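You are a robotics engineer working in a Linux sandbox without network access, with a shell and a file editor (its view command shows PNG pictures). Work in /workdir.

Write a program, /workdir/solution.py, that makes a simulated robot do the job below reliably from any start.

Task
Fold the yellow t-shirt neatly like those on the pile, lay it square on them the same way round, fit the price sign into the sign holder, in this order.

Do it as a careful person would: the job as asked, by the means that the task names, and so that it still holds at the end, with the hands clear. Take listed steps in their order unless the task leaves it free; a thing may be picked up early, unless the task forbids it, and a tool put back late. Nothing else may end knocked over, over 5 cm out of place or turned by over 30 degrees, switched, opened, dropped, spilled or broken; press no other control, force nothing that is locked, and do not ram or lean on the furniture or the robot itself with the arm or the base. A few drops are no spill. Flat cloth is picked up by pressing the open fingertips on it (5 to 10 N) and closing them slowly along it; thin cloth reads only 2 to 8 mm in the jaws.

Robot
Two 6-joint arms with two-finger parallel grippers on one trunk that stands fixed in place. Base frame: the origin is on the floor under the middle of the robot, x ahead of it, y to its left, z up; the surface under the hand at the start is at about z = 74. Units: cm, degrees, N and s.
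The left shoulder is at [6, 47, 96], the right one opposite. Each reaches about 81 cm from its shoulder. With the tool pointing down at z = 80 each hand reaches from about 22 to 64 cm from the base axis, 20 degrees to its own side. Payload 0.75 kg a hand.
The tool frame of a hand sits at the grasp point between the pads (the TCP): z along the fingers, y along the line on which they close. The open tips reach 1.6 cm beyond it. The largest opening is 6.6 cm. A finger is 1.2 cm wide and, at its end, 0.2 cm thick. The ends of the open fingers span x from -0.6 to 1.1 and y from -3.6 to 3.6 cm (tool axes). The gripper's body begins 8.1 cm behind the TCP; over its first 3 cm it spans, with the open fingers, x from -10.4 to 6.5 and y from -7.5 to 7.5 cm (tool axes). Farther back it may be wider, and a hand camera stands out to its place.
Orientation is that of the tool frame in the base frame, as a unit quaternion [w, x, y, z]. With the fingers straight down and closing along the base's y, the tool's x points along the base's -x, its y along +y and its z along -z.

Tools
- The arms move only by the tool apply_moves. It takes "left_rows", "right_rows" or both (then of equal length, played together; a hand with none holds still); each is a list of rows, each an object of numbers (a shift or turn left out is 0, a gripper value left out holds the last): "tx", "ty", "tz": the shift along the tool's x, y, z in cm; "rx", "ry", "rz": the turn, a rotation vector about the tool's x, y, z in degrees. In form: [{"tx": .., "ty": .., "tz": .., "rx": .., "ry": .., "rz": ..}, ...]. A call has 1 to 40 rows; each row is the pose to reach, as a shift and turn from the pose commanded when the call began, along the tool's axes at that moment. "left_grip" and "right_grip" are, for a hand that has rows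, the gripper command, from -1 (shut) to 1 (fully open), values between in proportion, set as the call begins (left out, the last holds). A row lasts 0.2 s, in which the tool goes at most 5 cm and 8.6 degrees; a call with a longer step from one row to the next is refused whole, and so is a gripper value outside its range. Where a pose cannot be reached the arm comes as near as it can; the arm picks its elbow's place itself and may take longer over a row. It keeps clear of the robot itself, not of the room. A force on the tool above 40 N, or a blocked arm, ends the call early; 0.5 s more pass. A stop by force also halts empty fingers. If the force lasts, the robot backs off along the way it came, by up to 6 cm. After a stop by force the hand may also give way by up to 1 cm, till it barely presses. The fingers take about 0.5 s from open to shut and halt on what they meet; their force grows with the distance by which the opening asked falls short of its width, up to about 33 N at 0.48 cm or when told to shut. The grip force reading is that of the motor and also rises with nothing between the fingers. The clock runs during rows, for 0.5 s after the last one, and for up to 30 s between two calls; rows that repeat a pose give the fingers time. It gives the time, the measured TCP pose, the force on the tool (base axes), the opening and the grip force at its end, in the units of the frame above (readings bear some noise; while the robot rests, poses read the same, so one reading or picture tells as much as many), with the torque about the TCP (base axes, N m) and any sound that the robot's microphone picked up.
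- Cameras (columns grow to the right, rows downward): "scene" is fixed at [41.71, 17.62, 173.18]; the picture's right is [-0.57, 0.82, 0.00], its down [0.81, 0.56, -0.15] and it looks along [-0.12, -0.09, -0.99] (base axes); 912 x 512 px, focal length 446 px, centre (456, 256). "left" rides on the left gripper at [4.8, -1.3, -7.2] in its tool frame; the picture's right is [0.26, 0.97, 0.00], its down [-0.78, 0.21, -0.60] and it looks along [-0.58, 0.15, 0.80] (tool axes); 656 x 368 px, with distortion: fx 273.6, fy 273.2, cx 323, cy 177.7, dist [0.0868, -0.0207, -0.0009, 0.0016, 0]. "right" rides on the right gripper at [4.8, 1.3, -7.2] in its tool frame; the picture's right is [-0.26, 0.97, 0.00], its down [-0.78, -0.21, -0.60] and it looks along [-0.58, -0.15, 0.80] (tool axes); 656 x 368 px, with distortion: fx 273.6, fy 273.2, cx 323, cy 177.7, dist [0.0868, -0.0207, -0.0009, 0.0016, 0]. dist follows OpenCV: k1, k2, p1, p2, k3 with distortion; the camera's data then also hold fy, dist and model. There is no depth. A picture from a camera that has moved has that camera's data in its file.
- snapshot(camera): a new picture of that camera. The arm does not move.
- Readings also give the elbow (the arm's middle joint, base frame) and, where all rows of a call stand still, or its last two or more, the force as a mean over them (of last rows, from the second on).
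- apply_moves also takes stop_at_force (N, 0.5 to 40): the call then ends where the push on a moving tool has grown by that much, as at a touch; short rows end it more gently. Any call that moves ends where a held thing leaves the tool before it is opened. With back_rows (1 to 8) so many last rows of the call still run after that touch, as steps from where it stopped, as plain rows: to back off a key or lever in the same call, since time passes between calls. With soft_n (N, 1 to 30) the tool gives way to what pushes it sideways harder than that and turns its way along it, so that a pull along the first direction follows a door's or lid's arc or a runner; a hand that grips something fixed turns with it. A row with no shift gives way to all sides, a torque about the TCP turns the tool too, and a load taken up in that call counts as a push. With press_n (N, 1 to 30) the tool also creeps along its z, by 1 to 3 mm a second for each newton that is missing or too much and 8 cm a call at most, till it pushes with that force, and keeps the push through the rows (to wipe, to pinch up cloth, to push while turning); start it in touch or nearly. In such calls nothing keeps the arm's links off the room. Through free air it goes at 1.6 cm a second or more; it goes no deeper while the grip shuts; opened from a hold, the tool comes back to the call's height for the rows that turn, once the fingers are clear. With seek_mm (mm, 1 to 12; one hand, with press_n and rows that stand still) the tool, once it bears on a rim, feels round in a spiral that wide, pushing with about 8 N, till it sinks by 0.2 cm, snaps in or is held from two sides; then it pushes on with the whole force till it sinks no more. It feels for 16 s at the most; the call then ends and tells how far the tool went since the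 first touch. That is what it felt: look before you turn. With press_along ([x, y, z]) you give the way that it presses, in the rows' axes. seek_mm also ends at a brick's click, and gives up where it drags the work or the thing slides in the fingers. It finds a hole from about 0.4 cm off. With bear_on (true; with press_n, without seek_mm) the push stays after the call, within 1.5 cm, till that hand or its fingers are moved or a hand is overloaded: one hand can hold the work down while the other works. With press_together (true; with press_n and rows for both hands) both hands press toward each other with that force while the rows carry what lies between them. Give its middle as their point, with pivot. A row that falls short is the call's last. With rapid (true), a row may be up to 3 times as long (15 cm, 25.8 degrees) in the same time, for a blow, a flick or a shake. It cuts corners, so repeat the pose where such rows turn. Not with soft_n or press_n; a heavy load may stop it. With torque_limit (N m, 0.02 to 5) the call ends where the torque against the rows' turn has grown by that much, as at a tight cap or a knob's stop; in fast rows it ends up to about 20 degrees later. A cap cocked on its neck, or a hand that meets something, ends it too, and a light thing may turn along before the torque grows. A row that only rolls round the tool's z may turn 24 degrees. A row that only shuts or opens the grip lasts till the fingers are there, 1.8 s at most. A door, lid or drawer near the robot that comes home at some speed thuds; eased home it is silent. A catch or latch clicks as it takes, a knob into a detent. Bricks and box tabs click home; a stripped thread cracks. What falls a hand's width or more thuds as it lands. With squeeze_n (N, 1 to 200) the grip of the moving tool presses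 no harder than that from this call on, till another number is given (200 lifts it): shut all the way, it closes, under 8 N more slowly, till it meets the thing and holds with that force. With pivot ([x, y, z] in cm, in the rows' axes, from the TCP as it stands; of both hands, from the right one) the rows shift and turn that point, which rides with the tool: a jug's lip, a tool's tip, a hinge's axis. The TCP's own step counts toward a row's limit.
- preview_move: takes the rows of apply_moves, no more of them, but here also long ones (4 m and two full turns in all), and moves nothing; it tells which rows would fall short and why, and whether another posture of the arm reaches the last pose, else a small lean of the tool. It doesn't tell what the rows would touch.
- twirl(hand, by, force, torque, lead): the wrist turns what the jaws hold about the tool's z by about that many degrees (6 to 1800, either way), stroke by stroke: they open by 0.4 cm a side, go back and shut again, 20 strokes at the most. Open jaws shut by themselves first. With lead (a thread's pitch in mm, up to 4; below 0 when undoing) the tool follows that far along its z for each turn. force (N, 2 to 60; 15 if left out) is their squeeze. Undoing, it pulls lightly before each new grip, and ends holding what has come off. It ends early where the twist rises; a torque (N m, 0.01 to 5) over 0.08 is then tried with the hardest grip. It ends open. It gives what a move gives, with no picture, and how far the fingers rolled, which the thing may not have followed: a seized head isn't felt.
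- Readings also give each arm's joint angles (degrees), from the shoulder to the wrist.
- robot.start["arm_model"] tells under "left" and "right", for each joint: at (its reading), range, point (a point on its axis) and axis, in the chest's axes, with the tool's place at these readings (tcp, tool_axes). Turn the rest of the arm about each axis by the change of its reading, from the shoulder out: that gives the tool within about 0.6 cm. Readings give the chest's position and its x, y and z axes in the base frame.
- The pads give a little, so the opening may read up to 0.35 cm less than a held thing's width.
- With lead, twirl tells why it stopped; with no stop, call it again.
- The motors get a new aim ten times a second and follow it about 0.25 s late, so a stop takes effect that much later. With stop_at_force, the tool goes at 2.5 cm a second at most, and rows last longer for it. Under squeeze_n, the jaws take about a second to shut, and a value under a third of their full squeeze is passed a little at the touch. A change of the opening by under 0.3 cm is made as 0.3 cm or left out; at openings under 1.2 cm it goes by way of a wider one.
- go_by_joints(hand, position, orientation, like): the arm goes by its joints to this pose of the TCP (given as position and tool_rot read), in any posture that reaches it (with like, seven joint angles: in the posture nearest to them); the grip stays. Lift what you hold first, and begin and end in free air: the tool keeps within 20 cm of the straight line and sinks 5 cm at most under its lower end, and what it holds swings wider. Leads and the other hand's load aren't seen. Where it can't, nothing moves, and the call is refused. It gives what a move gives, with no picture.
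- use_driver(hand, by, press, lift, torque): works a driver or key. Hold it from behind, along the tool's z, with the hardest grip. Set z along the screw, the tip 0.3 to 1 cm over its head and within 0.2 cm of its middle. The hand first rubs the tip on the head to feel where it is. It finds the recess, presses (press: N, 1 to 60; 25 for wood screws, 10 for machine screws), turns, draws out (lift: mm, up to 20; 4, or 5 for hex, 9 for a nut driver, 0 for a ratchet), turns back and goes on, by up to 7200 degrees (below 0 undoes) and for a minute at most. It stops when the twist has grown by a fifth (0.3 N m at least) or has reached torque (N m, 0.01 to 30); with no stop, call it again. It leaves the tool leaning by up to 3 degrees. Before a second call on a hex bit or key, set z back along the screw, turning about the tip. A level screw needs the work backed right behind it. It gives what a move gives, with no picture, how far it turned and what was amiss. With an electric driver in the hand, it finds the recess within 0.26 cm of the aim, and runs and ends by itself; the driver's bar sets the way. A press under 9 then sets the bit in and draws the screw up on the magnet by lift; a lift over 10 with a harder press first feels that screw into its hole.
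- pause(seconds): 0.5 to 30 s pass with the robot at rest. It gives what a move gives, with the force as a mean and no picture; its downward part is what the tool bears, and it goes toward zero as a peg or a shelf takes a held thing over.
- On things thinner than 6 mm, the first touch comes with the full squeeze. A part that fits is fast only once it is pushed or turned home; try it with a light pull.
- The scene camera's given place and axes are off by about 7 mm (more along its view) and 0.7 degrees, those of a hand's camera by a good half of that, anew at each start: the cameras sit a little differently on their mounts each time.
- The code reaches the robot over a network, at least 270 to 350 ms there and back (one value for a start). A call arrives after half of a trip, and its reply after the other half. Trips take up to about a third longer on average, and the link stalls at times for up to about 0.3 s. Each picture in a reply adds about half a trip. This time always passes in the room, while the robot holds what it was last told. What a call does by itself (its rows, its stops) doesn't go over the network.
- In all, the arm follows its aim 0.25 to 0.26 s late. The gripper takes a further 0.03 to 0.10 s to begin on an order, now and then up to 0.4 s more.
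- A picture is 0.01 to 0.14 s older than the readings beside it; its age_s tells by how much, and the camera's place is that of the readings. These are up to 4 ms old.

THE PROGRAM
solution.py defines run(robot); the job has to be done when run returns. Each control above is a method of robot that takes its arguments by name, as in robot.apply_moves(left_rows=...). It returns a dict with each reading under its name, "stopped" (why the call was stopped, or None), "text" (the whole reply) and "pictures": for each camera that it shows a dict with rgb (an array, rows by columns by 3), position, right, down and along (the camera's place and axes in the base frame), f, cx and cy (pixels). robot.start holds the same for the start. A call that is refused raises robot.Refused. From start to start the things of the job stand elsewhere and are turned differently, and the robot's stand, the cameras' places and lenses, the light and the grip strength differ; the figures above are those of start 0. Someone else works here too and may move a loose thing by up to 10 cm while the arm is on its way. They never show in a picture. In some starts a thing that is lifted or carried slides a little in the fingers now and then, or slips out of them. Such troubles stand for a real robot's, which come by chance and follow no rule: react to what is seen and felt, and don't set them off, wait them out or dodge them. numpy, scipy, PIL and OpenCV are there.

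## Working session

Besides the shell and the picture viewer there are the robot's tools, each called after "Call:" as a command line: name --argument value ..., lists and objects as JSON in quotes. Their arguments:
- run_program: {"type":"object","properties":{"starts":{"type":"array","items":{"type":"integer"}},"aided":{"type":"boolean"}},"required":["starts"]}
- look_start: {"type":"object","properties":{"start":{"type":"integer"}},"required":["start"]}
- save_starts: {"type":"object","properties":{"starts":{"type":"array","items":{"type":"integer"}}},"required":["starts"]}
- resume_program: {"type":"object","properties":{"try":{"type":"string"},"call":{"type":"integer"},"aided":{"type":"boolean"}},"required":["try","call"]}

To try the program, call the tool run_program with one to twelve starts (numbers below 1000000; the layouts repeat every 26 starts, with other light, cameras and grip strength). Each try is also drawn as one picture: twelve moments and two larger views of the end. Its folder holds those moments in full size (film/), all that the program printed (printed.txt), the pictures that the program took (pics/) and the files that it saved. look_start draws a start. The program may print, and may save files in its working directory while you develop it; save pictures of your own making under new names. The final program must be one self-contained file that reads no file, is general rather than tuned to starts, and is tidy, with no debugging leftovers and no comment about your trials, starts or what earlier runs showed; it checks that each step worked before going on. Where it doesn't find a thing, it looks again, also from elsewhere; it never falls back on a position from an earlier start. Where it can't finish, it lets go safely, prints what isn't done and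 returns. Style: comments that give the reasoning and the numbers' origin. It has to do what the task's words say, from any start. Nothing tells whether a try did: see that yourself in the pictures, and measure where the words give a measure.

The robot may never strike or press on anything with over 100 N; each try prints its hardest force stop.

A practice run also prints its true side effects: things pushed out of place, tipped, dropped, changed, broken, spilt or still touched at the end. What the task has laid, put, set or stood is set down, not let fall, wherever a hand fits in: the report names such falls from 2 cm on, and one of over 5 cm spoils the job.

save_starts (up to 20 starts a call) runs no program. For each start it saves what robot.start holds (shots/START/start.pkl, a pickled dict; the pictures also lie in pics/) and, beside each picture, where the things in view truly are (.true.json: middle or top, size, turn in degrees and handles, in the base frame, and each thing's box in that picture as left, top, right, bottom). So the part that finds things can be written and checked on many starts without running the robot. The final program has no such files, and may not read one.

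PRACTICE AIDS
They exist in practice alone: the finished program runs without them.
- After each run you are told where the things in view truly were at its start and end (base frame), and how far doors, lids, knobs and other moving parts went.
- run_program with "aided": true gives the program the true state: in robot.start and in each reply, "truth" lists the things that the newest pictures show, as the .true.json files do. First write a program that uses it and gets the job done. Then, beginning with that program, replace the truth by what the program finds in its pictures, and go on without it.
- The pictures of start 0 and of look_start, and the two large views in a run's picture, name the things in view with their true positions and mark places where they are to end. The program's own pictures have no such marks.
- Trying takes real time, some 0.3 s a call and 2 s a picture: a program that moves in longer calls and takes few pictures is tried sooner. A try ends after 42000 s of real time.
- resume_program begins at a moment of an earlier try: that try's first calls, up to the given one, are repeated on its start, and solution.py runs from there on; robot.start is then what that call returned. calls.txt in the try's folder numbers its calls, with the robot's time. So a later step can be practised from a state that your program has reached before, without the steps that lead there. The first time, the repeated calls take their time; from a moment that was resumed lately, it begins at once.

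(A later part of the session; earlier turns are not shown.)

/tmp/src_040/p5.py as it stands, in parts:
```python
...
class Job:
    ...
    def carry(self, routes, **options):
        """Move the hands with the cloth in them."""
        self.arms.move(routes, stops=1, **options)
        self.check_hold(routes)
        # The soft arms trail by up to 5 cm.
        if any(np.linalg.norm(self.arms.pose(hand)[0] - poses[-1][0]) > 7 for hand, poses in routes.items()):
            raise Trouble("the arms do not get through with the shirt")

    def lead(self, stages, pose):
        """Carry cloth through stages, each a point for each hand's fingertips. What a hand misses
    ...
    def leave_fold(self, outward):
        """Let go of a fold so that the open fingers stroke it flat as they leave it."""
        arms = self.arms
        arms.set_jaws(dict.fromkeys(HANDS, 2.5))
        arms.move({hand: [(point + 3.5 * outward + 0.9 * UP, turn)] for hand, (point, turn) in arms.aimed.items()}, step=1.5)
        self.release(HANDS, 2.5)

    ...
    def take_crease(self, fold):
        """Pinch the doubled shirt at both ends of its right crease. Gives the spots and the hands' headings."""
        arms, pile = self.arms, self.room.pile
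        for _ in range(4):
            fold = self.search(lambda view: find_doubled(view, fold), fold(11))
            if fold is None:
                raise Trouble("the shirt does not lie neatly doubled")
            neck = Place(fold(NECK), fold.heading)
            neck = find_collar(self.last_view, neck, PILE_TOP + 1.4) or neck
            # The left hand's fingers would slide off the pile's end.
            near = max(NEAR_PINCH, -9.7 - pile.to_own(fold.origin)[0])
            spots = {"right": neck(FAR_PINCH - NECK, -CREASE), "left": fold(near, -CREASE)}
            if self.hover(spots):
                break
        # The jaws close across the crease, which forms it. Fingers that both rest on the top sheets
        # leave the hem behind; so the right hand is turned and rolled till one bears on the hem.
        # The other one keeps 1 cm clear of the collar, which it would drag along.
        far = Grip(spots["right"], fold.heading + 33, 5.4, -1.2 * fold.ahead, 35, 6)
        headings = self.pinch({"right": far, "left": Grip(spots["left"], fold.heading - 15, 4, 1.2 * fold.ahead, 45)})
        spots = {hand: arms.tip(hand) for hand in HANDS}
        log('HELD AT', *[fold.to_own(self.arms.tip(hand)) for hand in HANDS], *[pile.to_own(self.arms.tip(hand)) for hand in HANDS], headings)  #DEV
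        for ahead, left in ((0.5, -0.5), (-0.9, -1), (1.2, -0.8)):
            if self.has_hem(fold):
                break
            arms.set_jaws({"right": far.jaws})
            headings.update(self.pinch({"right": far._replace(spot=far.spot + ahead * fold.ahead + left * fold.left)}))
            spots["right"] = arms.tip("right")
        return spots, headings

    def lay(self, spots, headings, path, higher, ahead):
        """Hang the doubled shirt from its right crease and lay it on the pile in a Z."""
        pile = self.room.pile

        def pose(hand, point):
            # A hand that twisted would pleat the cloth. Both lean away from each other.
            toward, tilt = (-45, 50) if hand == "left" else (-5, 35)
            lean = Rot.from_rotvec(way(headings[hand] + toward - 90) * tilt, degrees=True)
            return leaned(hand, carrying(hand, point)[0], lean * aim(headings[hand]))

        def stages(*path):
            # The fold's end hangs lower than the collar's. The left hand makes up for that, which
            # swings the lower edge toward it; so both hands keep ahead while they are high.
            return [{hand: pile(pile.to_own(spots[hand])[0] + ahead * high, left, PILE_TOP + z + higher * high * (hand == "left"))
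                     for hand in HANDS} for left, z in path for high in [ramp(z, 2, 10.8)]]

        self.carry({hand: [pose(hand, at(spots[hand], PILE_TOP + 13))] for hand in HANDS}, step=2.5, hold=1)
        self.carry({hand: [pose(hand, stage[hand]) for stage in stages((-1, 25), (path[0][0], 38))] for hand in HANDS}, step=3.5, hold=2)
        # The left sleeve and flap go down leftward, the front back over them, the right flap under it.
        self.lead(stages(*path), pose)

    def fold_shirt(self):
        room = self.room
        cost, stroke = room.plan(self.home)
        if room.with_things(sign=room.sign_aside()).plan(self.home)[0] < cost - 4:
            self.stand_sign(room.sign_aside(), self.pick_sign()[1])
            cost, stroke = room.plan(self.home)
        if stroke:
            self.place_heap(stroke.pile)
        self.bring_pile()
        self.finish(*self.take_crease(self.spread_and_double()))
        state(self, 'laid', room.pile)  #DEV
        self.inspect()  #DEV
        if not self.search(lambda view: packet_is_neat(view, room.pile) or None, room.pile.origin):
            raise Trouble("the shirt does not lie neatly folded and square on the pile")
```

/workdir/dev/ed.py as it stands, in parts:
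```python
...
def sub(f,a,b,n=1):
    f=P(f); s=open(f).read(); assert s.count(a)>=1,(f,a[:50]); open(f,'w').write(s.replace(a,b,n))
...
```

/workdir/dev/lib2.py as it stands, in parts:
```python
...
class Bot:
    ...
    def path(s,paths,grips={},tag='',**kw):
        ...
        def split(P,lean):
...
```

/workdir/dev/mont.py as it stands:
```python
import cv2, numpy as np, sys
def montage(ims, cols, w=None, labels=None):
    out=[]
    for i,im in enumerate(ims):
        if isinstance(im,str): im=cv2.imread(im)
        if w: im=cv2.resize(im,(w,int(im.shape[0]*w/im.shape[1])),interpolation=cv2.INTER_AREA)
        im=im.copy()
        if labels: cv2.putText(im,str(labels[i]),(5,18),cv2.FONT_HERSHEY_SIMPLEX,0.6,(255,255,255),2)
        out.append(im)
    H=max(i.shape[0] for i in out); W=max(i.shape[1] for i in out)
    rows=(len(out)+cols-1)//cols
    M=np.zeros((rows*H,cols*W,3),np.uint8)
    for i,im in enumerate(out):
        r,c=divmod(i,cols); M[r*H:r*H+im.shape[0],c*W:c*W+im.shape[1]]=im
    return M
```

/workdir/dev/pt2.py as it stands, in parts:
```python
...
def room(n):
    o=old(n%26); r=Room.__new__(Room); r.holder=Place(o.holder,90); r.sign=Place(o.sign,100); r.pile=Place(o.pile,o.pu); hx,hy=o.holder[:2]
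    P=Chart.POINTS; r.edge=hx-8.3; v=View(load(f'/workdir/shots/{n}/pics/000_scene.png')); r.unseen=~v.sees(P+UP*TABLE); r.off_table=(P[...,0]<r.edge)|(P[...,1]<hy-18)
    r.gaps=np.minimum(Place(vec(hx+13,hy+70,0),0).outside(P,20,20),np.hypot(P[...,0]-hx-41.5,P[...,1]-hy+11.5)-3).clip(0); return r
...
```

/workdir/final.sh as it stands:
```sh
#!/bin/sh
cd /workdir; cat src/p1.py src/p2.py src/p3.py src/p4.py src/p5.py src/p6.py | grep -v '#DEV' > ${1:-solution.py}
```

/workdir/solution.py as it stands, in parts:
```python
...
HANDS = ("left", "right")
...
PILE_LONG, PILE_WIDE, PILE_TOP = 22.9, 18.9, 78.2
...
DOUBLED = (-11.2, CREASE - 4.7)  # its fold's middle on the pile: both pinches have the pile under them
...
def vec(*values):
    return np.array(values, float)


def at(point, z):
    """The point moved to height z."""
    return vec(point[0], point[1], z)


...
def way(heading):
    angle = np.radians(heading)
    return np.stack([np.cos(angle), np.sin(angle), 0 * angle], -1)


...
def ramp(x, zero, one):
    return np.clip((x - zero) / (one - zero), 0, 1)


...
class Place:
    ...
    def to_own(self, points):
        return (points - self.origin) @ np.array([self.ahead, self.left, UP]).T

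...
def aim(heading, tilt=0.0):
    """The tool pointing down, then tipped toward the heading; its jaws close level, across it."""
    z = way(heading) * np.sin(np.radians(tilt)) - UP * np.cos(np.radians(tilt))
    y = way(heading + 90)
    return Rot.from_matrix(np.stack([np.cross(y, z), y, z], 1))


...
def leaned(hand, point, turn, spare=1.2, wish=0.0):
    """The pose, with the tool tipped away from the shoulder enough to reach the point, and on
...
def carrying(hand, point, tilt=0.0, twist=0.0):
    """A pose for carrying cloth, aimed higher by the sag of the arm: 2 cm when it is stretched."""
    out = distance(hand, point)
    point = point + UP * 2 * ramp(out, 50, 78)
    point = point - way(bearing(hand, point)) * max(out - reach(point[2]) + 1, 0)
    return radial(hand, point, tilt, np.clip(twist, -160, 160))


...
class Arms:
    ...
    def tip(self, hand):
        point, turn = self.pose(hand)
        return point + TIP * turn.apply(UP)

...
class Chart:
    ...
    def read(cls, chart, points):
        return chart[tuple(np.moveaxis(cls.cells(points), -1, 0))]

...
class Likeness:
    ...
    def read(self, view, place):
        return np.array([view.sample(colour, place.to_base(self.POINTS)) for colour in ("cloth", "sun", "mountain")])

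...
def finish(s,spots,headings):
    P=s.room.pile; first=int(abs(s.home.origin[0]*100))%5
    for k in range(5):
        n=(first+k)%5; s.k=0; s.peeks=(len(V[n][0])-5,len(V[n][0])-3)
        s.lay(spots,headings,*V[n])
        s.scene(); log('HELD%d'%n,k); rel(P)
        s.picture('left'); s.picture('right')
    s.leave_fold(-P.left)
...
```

```bash
cd /workdir && cat dev/ed.py && python3 - <<'EOF'
import sys; sys.path.insert(0,'dev')
from ed import *
sub('p5','''"""Pinch the doubled shirt at both ends of its right crease. Gives the spots and the hands' headings."""''',
 '''"""Pinch the doubled shirt at both ends of its right crease. Gives how far along the pile
        each hand has to set its pinch down, and the hands' headings."""''')
sub('p5','''            spots["right"] = arms.tip("right")
        return spots, headings
''','''            spots["right"] = arms.tip("right")
        short = np.clip(DOUBLED[0] - pile.to_own(fold.origin)[0], -1.5, 1.5)
        return {hand: pile.to_own(spot)[0] + 0.8 * short for hand, spot in spots.items()}, headings
''')
s=open('src/p5.py').read()
a=s.index('    def lay(self, spots'); b=s.index('    def fold_shirt')
s=s[:a]+'''    def lay(self, along, headings):
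        """Hang the doubled shirt from its right crease and lay it on the pile in a Z."""
        pile = self.room.pile

        def pose(hand, point):
            # A hand that twisted would pleat the cloth. Both lean away from each other.
            toward, tilt = (-45, 50) if hand == "left" else (-5, 35)
            lean = Rot.from_rotvec(way(headings[hand] + toward - 90) * tilt, degrees=True)
            return leaned(hand, carrying(hand, point)[0], lean * aim(headings[hand]))

        def stages(*path):
            # The fold's end hangs lower and farther right than the collar's. The left hand makes up
            # for that, which swings the lower edge toward it; so both hands keep ahead while high.
            extra = {"left": vec(1.6, 0.6, 1.0), "right": vec(1.6, 0, 0)}
            return [{hand: pile(*vec(along[hand], left, PILE_TOP + z) + extra[hand] * ramp(z, 2, 10.8)) for hand in HANDS}
                    for left, z in path]

        self.carry({hand: [pose(hand, at(self.arms.tip(hand), PILE_TOP + 13))] for hand in HANDS}, step=2.5, hold=1)
        self.carry({hand: [pose(hand, stage[hand]) for stage in stages((-1, 25), (-6.5, 38))] for hand in HANDS}, step=3.5, hold=2)
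        # The left sleeve and flap go down leftward, and are drawn on a little, which smooths them.
        self.lead(stages((-6.5, 33), (-6.5, 27.5), (-1.5, 22.2), (3, 17.3), (7, 17.3), (11, 17.3), (10.6, 13.2))
                  # The front goes back over them, while the right flap trails under it.
                  + stages((8, 12.3), (4, 10), (-3, 5), (-5.9, 2.9), (-5.9, 2.9)), pose)
        self.leave_fold(-pile.left)

'''+s[b:]
s=s.replace('self.finish(*self.take_crease(','self.lay(*self.take_crease(')
open('src/p5.py','w').write(s)
EOF
./final.sh && python3 dev/lint.py solution.py; rm -f /tmp/mock/log.txt; python3 dev/mock.py 19 | tail -5; cat dev/un.py; wc solution.py
```

```text
def P(f): return f if '/' in f else f'/workdir/src/{f}.py'
def sub(f,a,b,n=1):
    f=P(f); s=open(f).read(); assert s.count(a)>=1,(f,a[:50]); open(f,'w').write(s.replace(a,b,n))
def between(f,a,b,new):
    f=P(f); s=open(f).read(); i=s.index(a); j=s.index(b,i) if b else len(s); open(f,'w').write(s[:i]+new+s[j:])
unused top set() unused methods set()
longest 144 lines 1801
Not done: folding the t-shirt onto the pile; the shirt does not lie neatly folded and square on the pile.
Not done: fitting the price sign; the sign does not go into the slot.
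19 ok 512.9 
"""un.py run "starts" what(flat,doubled,packet,end) [scale] [cols]: pictures of an unaided run in the pile's frame."""
import sys,glob,re,json,pickle,os,numpy as np,cv2; sys.path.insert(0,'/workdir/dev')
from mont import montage
from pk import *
def V(f):
    p=load(f); v=View(p); v.rgb=p['rgb']; return v
def stages(d):
    if os.path.exists(d+'/un.pkl'): return pickle.load(open(d+'/un.pkl','rb'))
    fs=sorted(glob.glob(d+'/pics/*_scene.png')); num=[int(f.split('/')[-1][:3]) for f in fs]
    rights=[int(f.split('/')[-1][:3]) for f in glob.glob(d+'/pics/*_right.png')]
    gaps=[i for i in range(1,len(fs)) if num[i]-num[i-1]>=20 and not any(num[i-1]<r<num[i] for r in rights)]
    out={'end':fs[-1]}
    if gaps:
        g=gaps[0]; P=None
        for k in (g-2,g-3,g-1):
            P=find_pile(V(fs[k]))
            if P: break
        out.update(pile=(P.origin,P.heading),bare=fs[k],flat=fs[g])
        if len(gaps)>1: out['doubled']=fs[gaps[1]]
        if len(gaps)>2: out['packet']=fs[gaps[-1]]
    pickle.dump(out,open(d+'/un.pkl','wb')); return out
if __name__=='__main__':
    run=sys.argv[1]; s=float(sys.argv[4]) if len(sys.argv)>4 else 11; L=[]
    for n in sys.argv[2].split():
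        S=stages(f'/workdir/runs/{run}_start{n}')
        for w in sys.argv[3].split(','):
            if w not in S or 'pile' not in S: continue
            P=Place(*S['pile']); v=V(S[w])
            if w=='flat': im=rect(v,Place(P(3,22),P.heading),74.5,s/2,(36,36))
            else: im=rect(v,P,77.5 if w=='bare' else 79.8,s,(16,23 if w=='doubled' else 16))
            L.append((im,n))
    cv2.imwrite('/workdir/view/a.jpg',montage([a for a,_ in L],int(sys.argv[5]) if len(sys.argv)>5 else 6,None,[b for _,b in L]))
 1801 11670 95139 solution.py
```

```bash
cd /workdir && cp solution.py /tmp/solution_041.py && rm -rf /tmp/src_041 && cp -r src /tmp/src_041
```

```text
(no output)
```

Call:
run_program --starts '[157,158,159,163,166,167,168,172,173,177,179,181]'

```text
start 157: the program ran to its end; ended at 359 s after 199 calls; force stops 0; side effects: none; picture: runs/041_start157/film.png
truly, at the start (base frame, cm): yellow t-shirt middle [54.6, 22.5, 77.2], its own corners (two of the hem, then the upper outer ends) [[46.5, 24.6, 74.2], [53.6, 23.4, 74.2], [54.7, 11.1, 74.1], [52.5, 31.6, 74.1]], the middle of its top edge [60.6, 17.0, 74.5], 19% lying open; price sign middle [40.5, -13.0, 76.5], turned -100.0 degrees; sign holder top [38.5, -4.0, 74.6], turned -90.0 degrees; folded yellow t-shirt middle [57.2, -1.8, 77.1], turned -76.0 degrees; folded yellow t-shirt middle [57.1, -0.9, 75.0], turned -78.0 degrees; lacquer tin middle [46.0, -31.0, 77.1], turned 0.0 degrees; lacquer tin middle [47.0, -41.0, 77.1], turned 0.0 degrees
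truly, at the end (base frame, cm): yellow t-shirt middle [55.5, -2.5, 80.2], its own corners (two of the hem, then the upper outer ends) [[68.2, -3.1, 78.1], [64.0, -1.3, 79.9], [54.4, 1.1, 80.7], [54.8, -7.0, 78.9]], the middle of its top edge [65.7, 0.2, 79.8], 24% lying open; price sign middle [38.4, -4.2, 77.1], turned -90.0 degrees; sign holder top [38.5, -4.0, 74.6], turned -90.0 degrees; lacquer tin middle [45.5, -51.0, 77.1], turned 0.0 degrees; striped napkin middle [50.9, 66.3, 76.5], its own corners [[43.1, 67.8, 74.1], [47.1, 60.0, 74.2], [46.5, 57.2, 74.1], [61.1, 70.6, 75.0]], 19% lying open; lacquer tin middle [47.0, -41.0, 77.1], turned 0.0 degrees
Not done: folding the t-shirt onto the pile; the shirt does not lie neatly folded and square on the pile.

start 158: the program ran to its end; ended at 354 s after 179 calls; force stops 0; side effects: none; picture: runs/041_start158/film.png
truly, at the start (base frame, cm): yellow t-shirt middle [53.9, 14.6, 77.2], its own corners (two of the hem, then the upper outer ends) [[45.9, 12.1, 74.2], [52.5, 14.8, 74.2], [60.0, 5.0, 74.1], [47.2, 21.2, 74.1]], the middle of its top edge [61.9, 13.2, 74.5], 19% lying open; price sign middle [37.7, -30.6, 76.5], turned -76.0 degrees; sign holder top [33.5, -19.0, 74.6], turned -90.0 degrees; folded yellow t-shirt middle [55.6, -19.7, 77.1], turned -88.0 degrees; folded yellow t-shirt middle [55.5, -19.4, 75.0], turned -91.0 degrees; lacquer tin middle [41.0, -46.0, 77.1], turned 0.0 degrees
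truly, at the end (base frame, cm): yellow t-shirt middle [56.9, -21.1, 79.7], its own corners (two of the hem, then the upper outer ends) [[70.0, -21.5, 75.0], [64.8, -24.6, 79.5], [54.3, -29.2, 74.1], [58.1, -21.3, 78.3]], the middle of its top edge [65.5, -18.8, 80.4], 22% lying open; price sign middle [33.4, -19.1, 77.1], turned -90.0 degrees; sign holder top [33.5, -19.0, 74.6], turned -90.0 degrees; lacquer tin middle [40.5, -66.0, 77.1], turned 0.0 degrees; lacquer tin middle [42.0, -56.0, 77.1], turned 0.0 degrees; lacquer tin middle [41.0, -46.0, 77.1], turned 0.0 degrees; striped napkin middle [45.9, 51.3, 76.5], its own corners [[38.1, 52.8, 74.1], [42.0, 45.0, 74.2], [41.5, 42.2, 74.1], [56.1, 55.6, 75.0]], 19% lying open
Not done: folding the t-shirt onto the pile; the arms do not get through with the shirt.

start 159: the program ran to its end; ended at 366 s after 197 calls; force stops 0; side effects: none; picture: runs/041_start159/film.png
truly, at the start (base frame, cm): yellow t-shirt middle [61.9, 24.0, 77.2], its own corners (two of the hem, then the upper outer ends) [[53.6, 24.7, 74.2], [60.8, 24.7, 74.2], [63.8, 12.7, 74.1], [58.3, 32.6, 74.1]], the middle of its top edge [68.7, 19.6, 74.5], 19% lying open; price sign middle [35.1, -24.3, 76.5], turned -67.0 degrees; sign holder top [38.5, -14.0, 74.6], turned -90.0 degrees; folded yellow t-shirt middle [55.4, -16.3, 77.1], turned -72.0 degrees; folded yellow t-shirt middle [55.2, -15.6, 75.0], turned -75.0 degrees; lacquer tin middle [46.0, -41.0, 77.1], turned 0.0 degrees
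truly, at the end (base frame, cm): yellow t-shirt middle [52.8, -14.1, 79.6], its own corners (two of the hem, then the upper outer ends) [[62.1, -14.0, 78.3], [63.4, -16.5, 78.3], [53.9, -9.4, 79.8], [53.8, -16.0, 79.2]], the middle of its top edge [63.9, -13.7, 78.6], 27% lying open; price sign middle [38.4, -14.1, 77.1], turned -90.0 degrees; sign holder top [38.5, -14.0, 74.6], turned -90.0 degrees; lacquer tin middle [45.5, -61.0, 77.1], turned 0.0 degrees; lacquer tin middle [47.0, -51.0, 77.1], turned 0.0 degrees; striped napkin middle [50.9, 56.3, 76.5], its own corners [[43.1, 57.8, 74.1], [47.0, 50.0, 74.2], [46.5, 47.2, 74.1], [61.1, 60.6, 75.0]], 19% lying open; lacquer tin middle [46.0, -41.0, 77.1], turned 0.0 degrees
Done: the t-shirt lies folded on the pile, and the price sign is in its holder.

start 163: the program ran to its end; ended at 480 s after 257 calls; force stops 0; side effects: none; picture: runs/041_start163/film.png
truly, at the start (base frame, cm): yellow t-shirt middle [61.1, 19.9, 77.2], its own corners (two of the hem, then the upper outer ends) [[53.1, 17.6, 74.2], [59.8, 20.1, 74.2], [66.9, 10.1, 74.1], [54.6, 26.6, 74.1]], the middle of its top edge [69.1, 18.2, 74.5], 19% lying open; price sign middle [34.3, -19.8, 76.5], turned -118.0 degrees; sign holder top [38.5, -14.0, 74.6], turned -90.0 degrees; folded yellow t-shirt middle [59.7, -13.0, 77.1], turned -108.0 degrees; folded yellow t-shirt middle [59.5, -12.5, 75.0], turned -111.0 degrees; lacquer tin middle [46.0, -41.0, 77.1], turned 0.0 degrees
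truly, at the end (base frame, cm): yellow t-shirt middle [58.7, -13.0, 79.4], its own corners (two of the hem, then the upper outer ends) [[68.3, -11.7, 78.3], [68.4, -20.3, 78.3], [61.7, -10.7, 79.3], [61.1, -16.6, 78.3]], the middle of its top edge [69.4, -14.7, 78.9], 28% lying open; price sign middle [38.4, -14.2, 77.1], turned -90.0 degrees; sign holder top [38.5, -14.0, 74.6], turned -90.0 degrees; lacquer tin middle [45.5, -61.0, 77.1], turned 0.0 degrees; lacquer tin middle [47.0, -51.0, 77.1], turned 0.0 degrees; striped napkin middle [50.9, 56.3, 76.5], its own corners [[43.1, 57.8, 74.1], [47.0, 50.0, 74.2], [46.5, 47.2, 74.1], [61.1, 60.6, 75.0]], 19% lying open; lacquer tin middle [46.0, -41.0, 77.1], turned 0.0 degrees
Done: the t-shirt lies folded on the pile, and the price sign is in its holder.

start 166: the program ran to its end; ended at 372 s after 198 calls; force stops 0; side effects: none; picture: runs/041_start166/film.png
truly, at the start (base frame, cm): yellow t-shirt middle [62.5, 32.0, 77.2], its own corners (two of the hem, then the upper outer ends) [[54.5, 29.6, 74.2], [61.1, 32.2, 74.2], [68.5, 22.3, 74.1], [55.9, 38.7, 74.1]], the middle of its top edge [70.5, 30.5, 74.5], 19% lying open; price sign middle [38.0, -10.9, 76.5], turned -93.0 degrees; sign holder top [38.5, -4.0, 74.6], turned -90.0 degrees; folded yellow t-shirt middle [55.5, -2.1, 77.1], turned -68.0 degrees; folded yellow t-shirt middle [55.2, -1.8, 75.0], turned -70.0 degrees; lacquer tin middle [46.0, -31.0, 77.1], turned 0.0 degrees
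truly, at the end (base frame, cm): yellow t-shirt middle [54.3, -4.3, 79.3], its own corners (two of the hem, then the upper outer ends) [[63.3, -0.6, 78.3], [66.4, -9.2, 78.3], [58.6, -1.7, 79.0], [53.6, -7.3, 78.2]], the middle of its top edge [64.7, -1.6, 79.0], 28% lying open; price sign middle [38.4, -4.1, 77.1], turned -90.0 degrees; sign holder top [38.5, -4.0, 74.6], turned -90.0 degrees; lacquer tin middle [45.5, -51.0, 77.1], turned 0.0 degrees; striped napkin middle [50.9, 66.3, 76.5], its own corners [[43.0, 67.8, 74.1], [47.0, 60.0, 74.2], [46.5, 57.3, 74.1], [61.0, 70.6, 75.0]], 19% lying open; lacquer tin middle [47.0, -41.0, 77.1], turned 0.0 degrees
Done: the t-shirt lies folded on the pile, and the price sign is in its holder.

start 167: the program ran to its end; ended at 298 s after 165 calls; force stops 0; side effects: none; picture: runs/041_start167/film.png
truly, at the start (base frame, cm): yellow t-shirt middle [52.9, 33.3, 77.2], its own corners (two of the hem, then the upper outer ends) [[45.1, 30.4, 74.2], [51.6, 33.5, 74.2], [59.6, 24.1, 74.1], [45.9, 39.5, 74.1]], the middle of its top edge [61.0, 32.4, 74.5], 19% lying open; price sign middle [38.1, -16.8, 76.5], turned -93.0 degrees; sign holder top [38.5, -4.0, 74.6], turned -90.0 degrees; lacquer tin middle [46.0, -31.0, 77.1], turned 0.0 degrees; folded yellow t-shirt middle [57.9, -4.1, 77.1], turned -88.0 degrees; folded yellow t-shirt middle [57.7, -3.7, 75.0], turned -91.0 degrees
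truly, at the end (base frame, cm): yellow t-shirt middle [56.1, -5.9, 79.3], its own corners (two of the hem, then the upper outer ends) [[64.8, 0.1, 78.3], [66.6, -13.6, 77.1], [57.0, -2.6, 78.9], [60.2, -6.5, 78.3]], the middle of its top edge [66.5, -6.3, 78.8], 29% lying open; price sign middle [38.4, -4.2, 77.1], turned -90.0 degrees; sign holder top [38.5, -4.0, 74.6], turned -90.0 degrees; lacquer tin middle [45.5, -51.0, 77.1], turned 0.0 degrees; striped napkin middle [50.9, 66.3, 76.5], its own corners [[43.1, 67.8, 74.1], [47.1, 60.0, 74.2], [46.5, 57.2, 74.1], [61.1, 70.6, 75.0]], 19% lying open; lacquer tin middle [47.0, -41.0, 77.1], turned 0.0 degrees
Done: the t-shirt lies folded on the pile, and the price sign is in its holder.

start 168: the program ran to its end; ended at 396 s after 211 calls; force stops 0; side effects: none; picture: runs/041_start168/film.png
truly, at the start (base frame, cm): yellow t-shirt middle [57.2, 28.2, 77.2], its own corners (two of the hem, then the upper outer ends) [[49.0, 27.2, 74.2], [56.0, 28.6, 74.2], [61.4, 17.6, 74.1], [51.9, 35.9, 74.1]], the middle of its top edge [64.8, 25.3, 74.5], 19% lying open; price sign middle [41.8, -18.9, 76.5], turned -71.0 degrees; sign holder top [33.5, -9.0, 74.6], turned -90.0 degrees; folded yellow t-shirt middle [62.5, -2.7, 77.1], turned -68.0 degrees; folded yellow t-shirt middle [62.2, -2.5, 75.0], turned -70.0 degrees; lacquer tin middle [41.0, -36.0, 77.1], turned 0.0 degrees; cinnamon tin middle [65.0, 50.0, 76.3], turned -90.0 degrees; striped napkin middle [45.9, 61.3, 76.5], its own corners [[38.0, 62.8, 74.1], [42.0, 55.0, 74.2], [41.5, 52.3, 74.1], [56.0, 65.6, 75.0]], 19% lying open
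truly, at the end (base frame, cm): yellow t-shirt middle [60.0, -4.1, 79.4], its own corners (two of the hem, then the upper outer ends) [[68.0, -0.8, 78.3], [72.2, -6.1, 78.5], [59.8, 0.9, 79.1], [62.3, -6.6, 79.1]], the middle of its top edge [70.4, -1.2, 78.9], 26% lying open; price sign middle [33.4, -9.1, 77.1], turned -90.0 degrees; sign holder top [33.5, -9.0, 74.6], turned -90.0 degrees; lacquer tin middle [40.5, -56.0, 77.1], turned 0.0 degrees; striped napkin middle [45.9, 61.3, 76.5], its own corners [[38.0, 62.8, 74.1], [42.0, 55.0, 74.2], [41.5, 52.3, 74.1], [56.0, 65.6, 75.0]], 19% lying open; lacquer tin middle [42.0, -46.0, 77.1], turned 0.0 degrees; lacquer tin middle [41.0, -36.0, 77.1], turned 0.0 degrees
Done: the t-shirt lies folded on the pile, and the price sign is in its holder.

start 172: the program ran to its end; ended at 482 s after 255 calls; force stops 0; side effects: none; picture: runs/041_start172/film.png
truly, at the start (base frame, cm): yellow t-shirt middle [57.1, 33.7, 77.2], its own corners (two of the hem, then the upper outer ends) [[49.6, 30.0, 74.2], [55.8, 33.7, 74.2], [64.6, 25.2, 74.1], [49.5, 39.1, 74.1]], the middle of its top edge [65.2, 33.5, 74.5], 19% lying open; price sign middle [32.4, -7.5, 76.5], turned -120.0 degrees; sign holder top [33.5, 1.0, 74.6], turned -90.0 degrees; folded yellow t-shirt middle [56.0, -2.8, 77.1], turned -91.0 degrees; folded yellow t-shirt middle [55.9, -2.7, 75.0], turned -94.0 degrees; lacquer tin middle [41.0, -26.0, 77.1], turned 0.0 degrees; lacquer tin middle [42.0, -36.0, 77.1], turned 0.0 degrees
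truly, at the end (base frame, cm): yellow t-shirt middle [54.6, -5.4, 79.5], its own corners (two of the hem, then the upper outer ends) [[64.2, -5.2, 78.3], [65.0, -11.7, 78.3], [56.6, -1.0, 79.9], [55.7, -7.9, 78.3]], the middle of its top edge [65.1, -6.0, 79.6], 27% lying open; price sign middle [33.4, 1.5, 77.8], turned 90.0 degrees; sign holder top [33.5, 1.0, 74.6], turned -90.0 degrees; lacquer tin middle [40.5, -46.0, 77.1], turned 0.0 degrees; striped napkin middle [45.9, 71.3, 76.5], its own corners [[38.1, 72.8, 74.1], [42.1, 65.0, 74.2], [41.5, 62.2, 74.1], [56.1, 75.6, 75.0]], 19% lying open; lacquer tin middle [42.0, -36.0, 77.1], turned 0.0 degrees
Done: the t-shirt lies folded on the pile, and the price sign is in its holder.

start 173: the program ran to its end; ended at 545 s after 282 calls; force stops 0; side effects: none; picture: runs/041_start173/film.png
truly, at the start (base frame, cm): yellow t-shirt middle [64.7, 35.2, 77.2], its own corners (two of the hem, then the upper outer ends) [[57.7, 30.7, 74.2], [63.3, 35.1, 74.2], [73.1, 27.6, 74.1], [56.5, 39.8, 74.1]], the middle of its top edge [72.8, 36.0, 74.5], 19% lying open; price sign middle [47.5, -8.2, 76.5], turned -71.0 degrees; sign holder top [43.5, -4.0, 74.6], turned -90.0 degrees; lacquer tin middle [51.0, -31.0, 77.1], turned 0.0 degrees; folded yellow t-shirt middle [65.8, -3.8, 77.1], turned -95.0 degrees; folded yellow t-shirt middle [65.6, -3.9, 75.0], turned -98.0 degrees; lacquer tin middle [52.0, -41.0, 77.1], turned 0.0 degrees
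truly, at the end (base frame, cm): yellow t-shirt middle [63.3, -3.5, 79.2], its own corners (two of the hem, then the upper outer ends) [[52.0, -5.0, 77.4], [56.6, 0.3, 79.1], [71.3, -3.3, 78.7], [72.3, -10.7, 78.5]], the middle of its top edge [74.6, -13.9, 76.4], 31% lying open; price sign middle [43.4, -4.0, 77.1], turned -90.0 degrees; sign holder top [43.5, -4.0, 74.6], turned -90.0 degrees; lacquer tin middle [50.5, -51.0, 77.1], turned 0.0 degrees; striped napkin middle [55.9, 66.3, 76.5], its own corners [[48.1, 67.8, 74.1], [52.1, 60.0, 74.2], [51.5, 57.2, 74.1], [66.1, 70.6, 75.0]], 19% lying open; lacquer tin middle [52.0, -41.0, 77.1], turned 0.0 degrees
Not done: folding the t-shirt onto the pile; the shirt does not lie neatly folded and square on the pile.

start 177: the program ran to its end; ended at 347 s after 183 calls; force stops 0; side effects: none; picture: runs/041_start177/film.png
truly, at the start (base frame, cm): yellow t-shirt middle [55.0, 35.1, 77.2], its own corners (two of the hem, then the upper outer ends) [[46.8, 33.4, 74.2], [53.7, 35.5, 74.2], [60.1, 25.0, 74.1], [49.0, 42.3, 74.1]], the middle of its top edge [62.8, 32.9, 74.5], 19% lying open; price sign middle [38.9, -13.5, 76.5], turned -66.0 degrees; sign holder top [38.5, -4.0, 74.6], turned -90.0 degrees; folded yellow t-shirt middle [57.0, -1.8, 77.1], turned -102.0 degrees; lacquer tin middle [46.0, -31.0, 77.1], turned 0.0 degrees; folded yellow t-shirt middle [56.9, -1.8, 75.0], turned -105.0 degrees; lacquer tin middle [47.0, -41.0, 77.1], turned 0.0 degrees
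truly, at the end (base frame, cm): yellow t-shirt middle [59.1, -3.7, 79.5], its own corners (two of the hem, then the upper outer ends) [[70.2, -0.4, 78.3], [67.2, -6.9, 78.3], [62.8, 0.4, 79.1], [64.1, -6.4, 78.2]], the middle of its top edge [69.5, -7.4, 78.7], 28% lying open; price sign middle [38.4, -4.2, 77.1], turned -90.0 degrees; sign holder top [38.5, -4.0, 74.6], turned -90.0 degrees; lacquer tin middle [45.5, -51.0, 77.1], turned 0.0 degrees; striped napkin middle [50.9, 66.3, 76.5], its own corners [[43.1, 67.8, 74.1], [47.1, 60.0, 74.2], [46.5, 57.2, 74.1], [61.1, 70.6, 75.0]], 19% lying open; lacquer tin middle [47.0, -41.0, 77.1], turned 0.0 degrees
Done: the t-shirt lies folded on the pile, and the price sign is in its holder.

start 179: the program ran to its end; ended at 420 s after 219 calls; force stops 0; side effects: none; picture: runs/041_start179/film.png
truly, at the start (base frame, cm): yellow t-shirt middle [57.9, 29.6, 77.2], its own corners (two of the hem, then the upper outer ends) [[49.6, 29.2, 74.2], [56.7, 30.1, 74.2], [61.4, 18.7, 74.1], [53.1, 37.7, 74.1]], the middle of its top edge [65.3, 26.2, 74.5], 19% lying open; price sign middle [46.4, -18.3, 76.5], turned -68.0 degrees; sign holder top [43.5, -9.0, 74.6], turned -90.0 degrees; lacquer tin middle [51.0, -36.0, 77.1], turned 0.0 degrees; folded yellow t-shirt middle [65.8, -10.1, 77.1], turned -83.0 degrees; folded yellow t-shirt middle [65.9, -9.4, 75.0], turned -86.0 degrees
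truly, at the end (base frame, cm): yellow t-shirt middle [62.7, -9.6, 79.5], its own corners (two of the hem, then the upper outer ends) [[72.3, -9.4, 78.3], [69.3, -18.5, 78.5], [65.3, -8.0, 79.3], [62.9, -11.4, 79.0]], the middle of its top edge [73.3, -11.5, 78.9], 29% lying open; price sign middle [43.3, -9.2, 77.1], turned -90.0 degrees; sign holder top [43.5, -9.0, 74.6], turned -90.0 degrees; lacquer tin middle [50.5, -56.0, 77.1], turned 0.0 degrees; striped napkin middle [55.9, 61.3, 76.5], its own corners [[48.1, 62.8, 74.1], [52.0, 55.0, 74.2], [51.5, 52.2, 74.1], [66.1, 65.6, 75.0]], 19% lying open; lacquer tin middle [52.0, -46.0, 77.1], turned 0.0 degrees
Done: the t-shirt lies folded on the pile, and the price sign is in its holder.

start 181: the program ran to its end; ended at 543 s after 278 calls; force stops 0; side effects: none; picture: runs/041_start181/film.png
truly, at the start (base frame, cm): yellow t-shirt middle [57.1, 24.5, 77.2], its own corners (two of the hem, then the upper outer ends) [[48.9, 25.7, 74.2], [56.0, 25.3, 74.2], [58.5, 13.2, 74.1], [54.0, 33.3, 74.1]], the middle of its top edge [63.7, 19.8, 74.5], 19% lying open; price sign middle [46.6, -17.8, 76.5], turned -70.0 degrees; sign holder top [43.5, -4.0, 74.6], turned -90.0 degrees; lacquer tin middle [51.0, -31.0, 77.1], turned 0.0 degrees; folded yellow t-shirt middle [64.4, -1.7, 77.1], turned -67.0 degrees; folded yellow t-shirt middle [64.1, -1.4, 75.0], turned -70.0 degrees
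truly, at the end (base frame, cm): yellow t-shirt middle [62.6, 0.5, 79.4], its own corners (two of the hem, then the upper outer ends) [[72.8, 5.5, 78.3], [73.2, -5.4, 78.3], [65.0, 5.5, 79.1], [65.1, 0.4, 78.8]], the middle of its top edge [73.0, -0.6, 78.9], 27% lying open; price sign middle [43.5, -4.0, 77.1], turned 179.0 degrees; sign holder top [43.5, -4.0, 74.6], turned -90.0 degrees; lacquer tin middle [50.5, -51.0, 77.1], turned 0.0 degrees; striped napkin middle [55.9, 66.3, 76.5], its own corners [[48.0, 67.8, 74.1], [52.0, 60.0, 74.2], [51.5, 57.3, 74.1], [66.0, 70.6, 75.0]], 19% lying open; lacquer tin middle [52.0, -41.0, 77.1], turned 0.0 degrees
Done: the t-shirt lies folded on the pile, and the price sign is in its holder.
```

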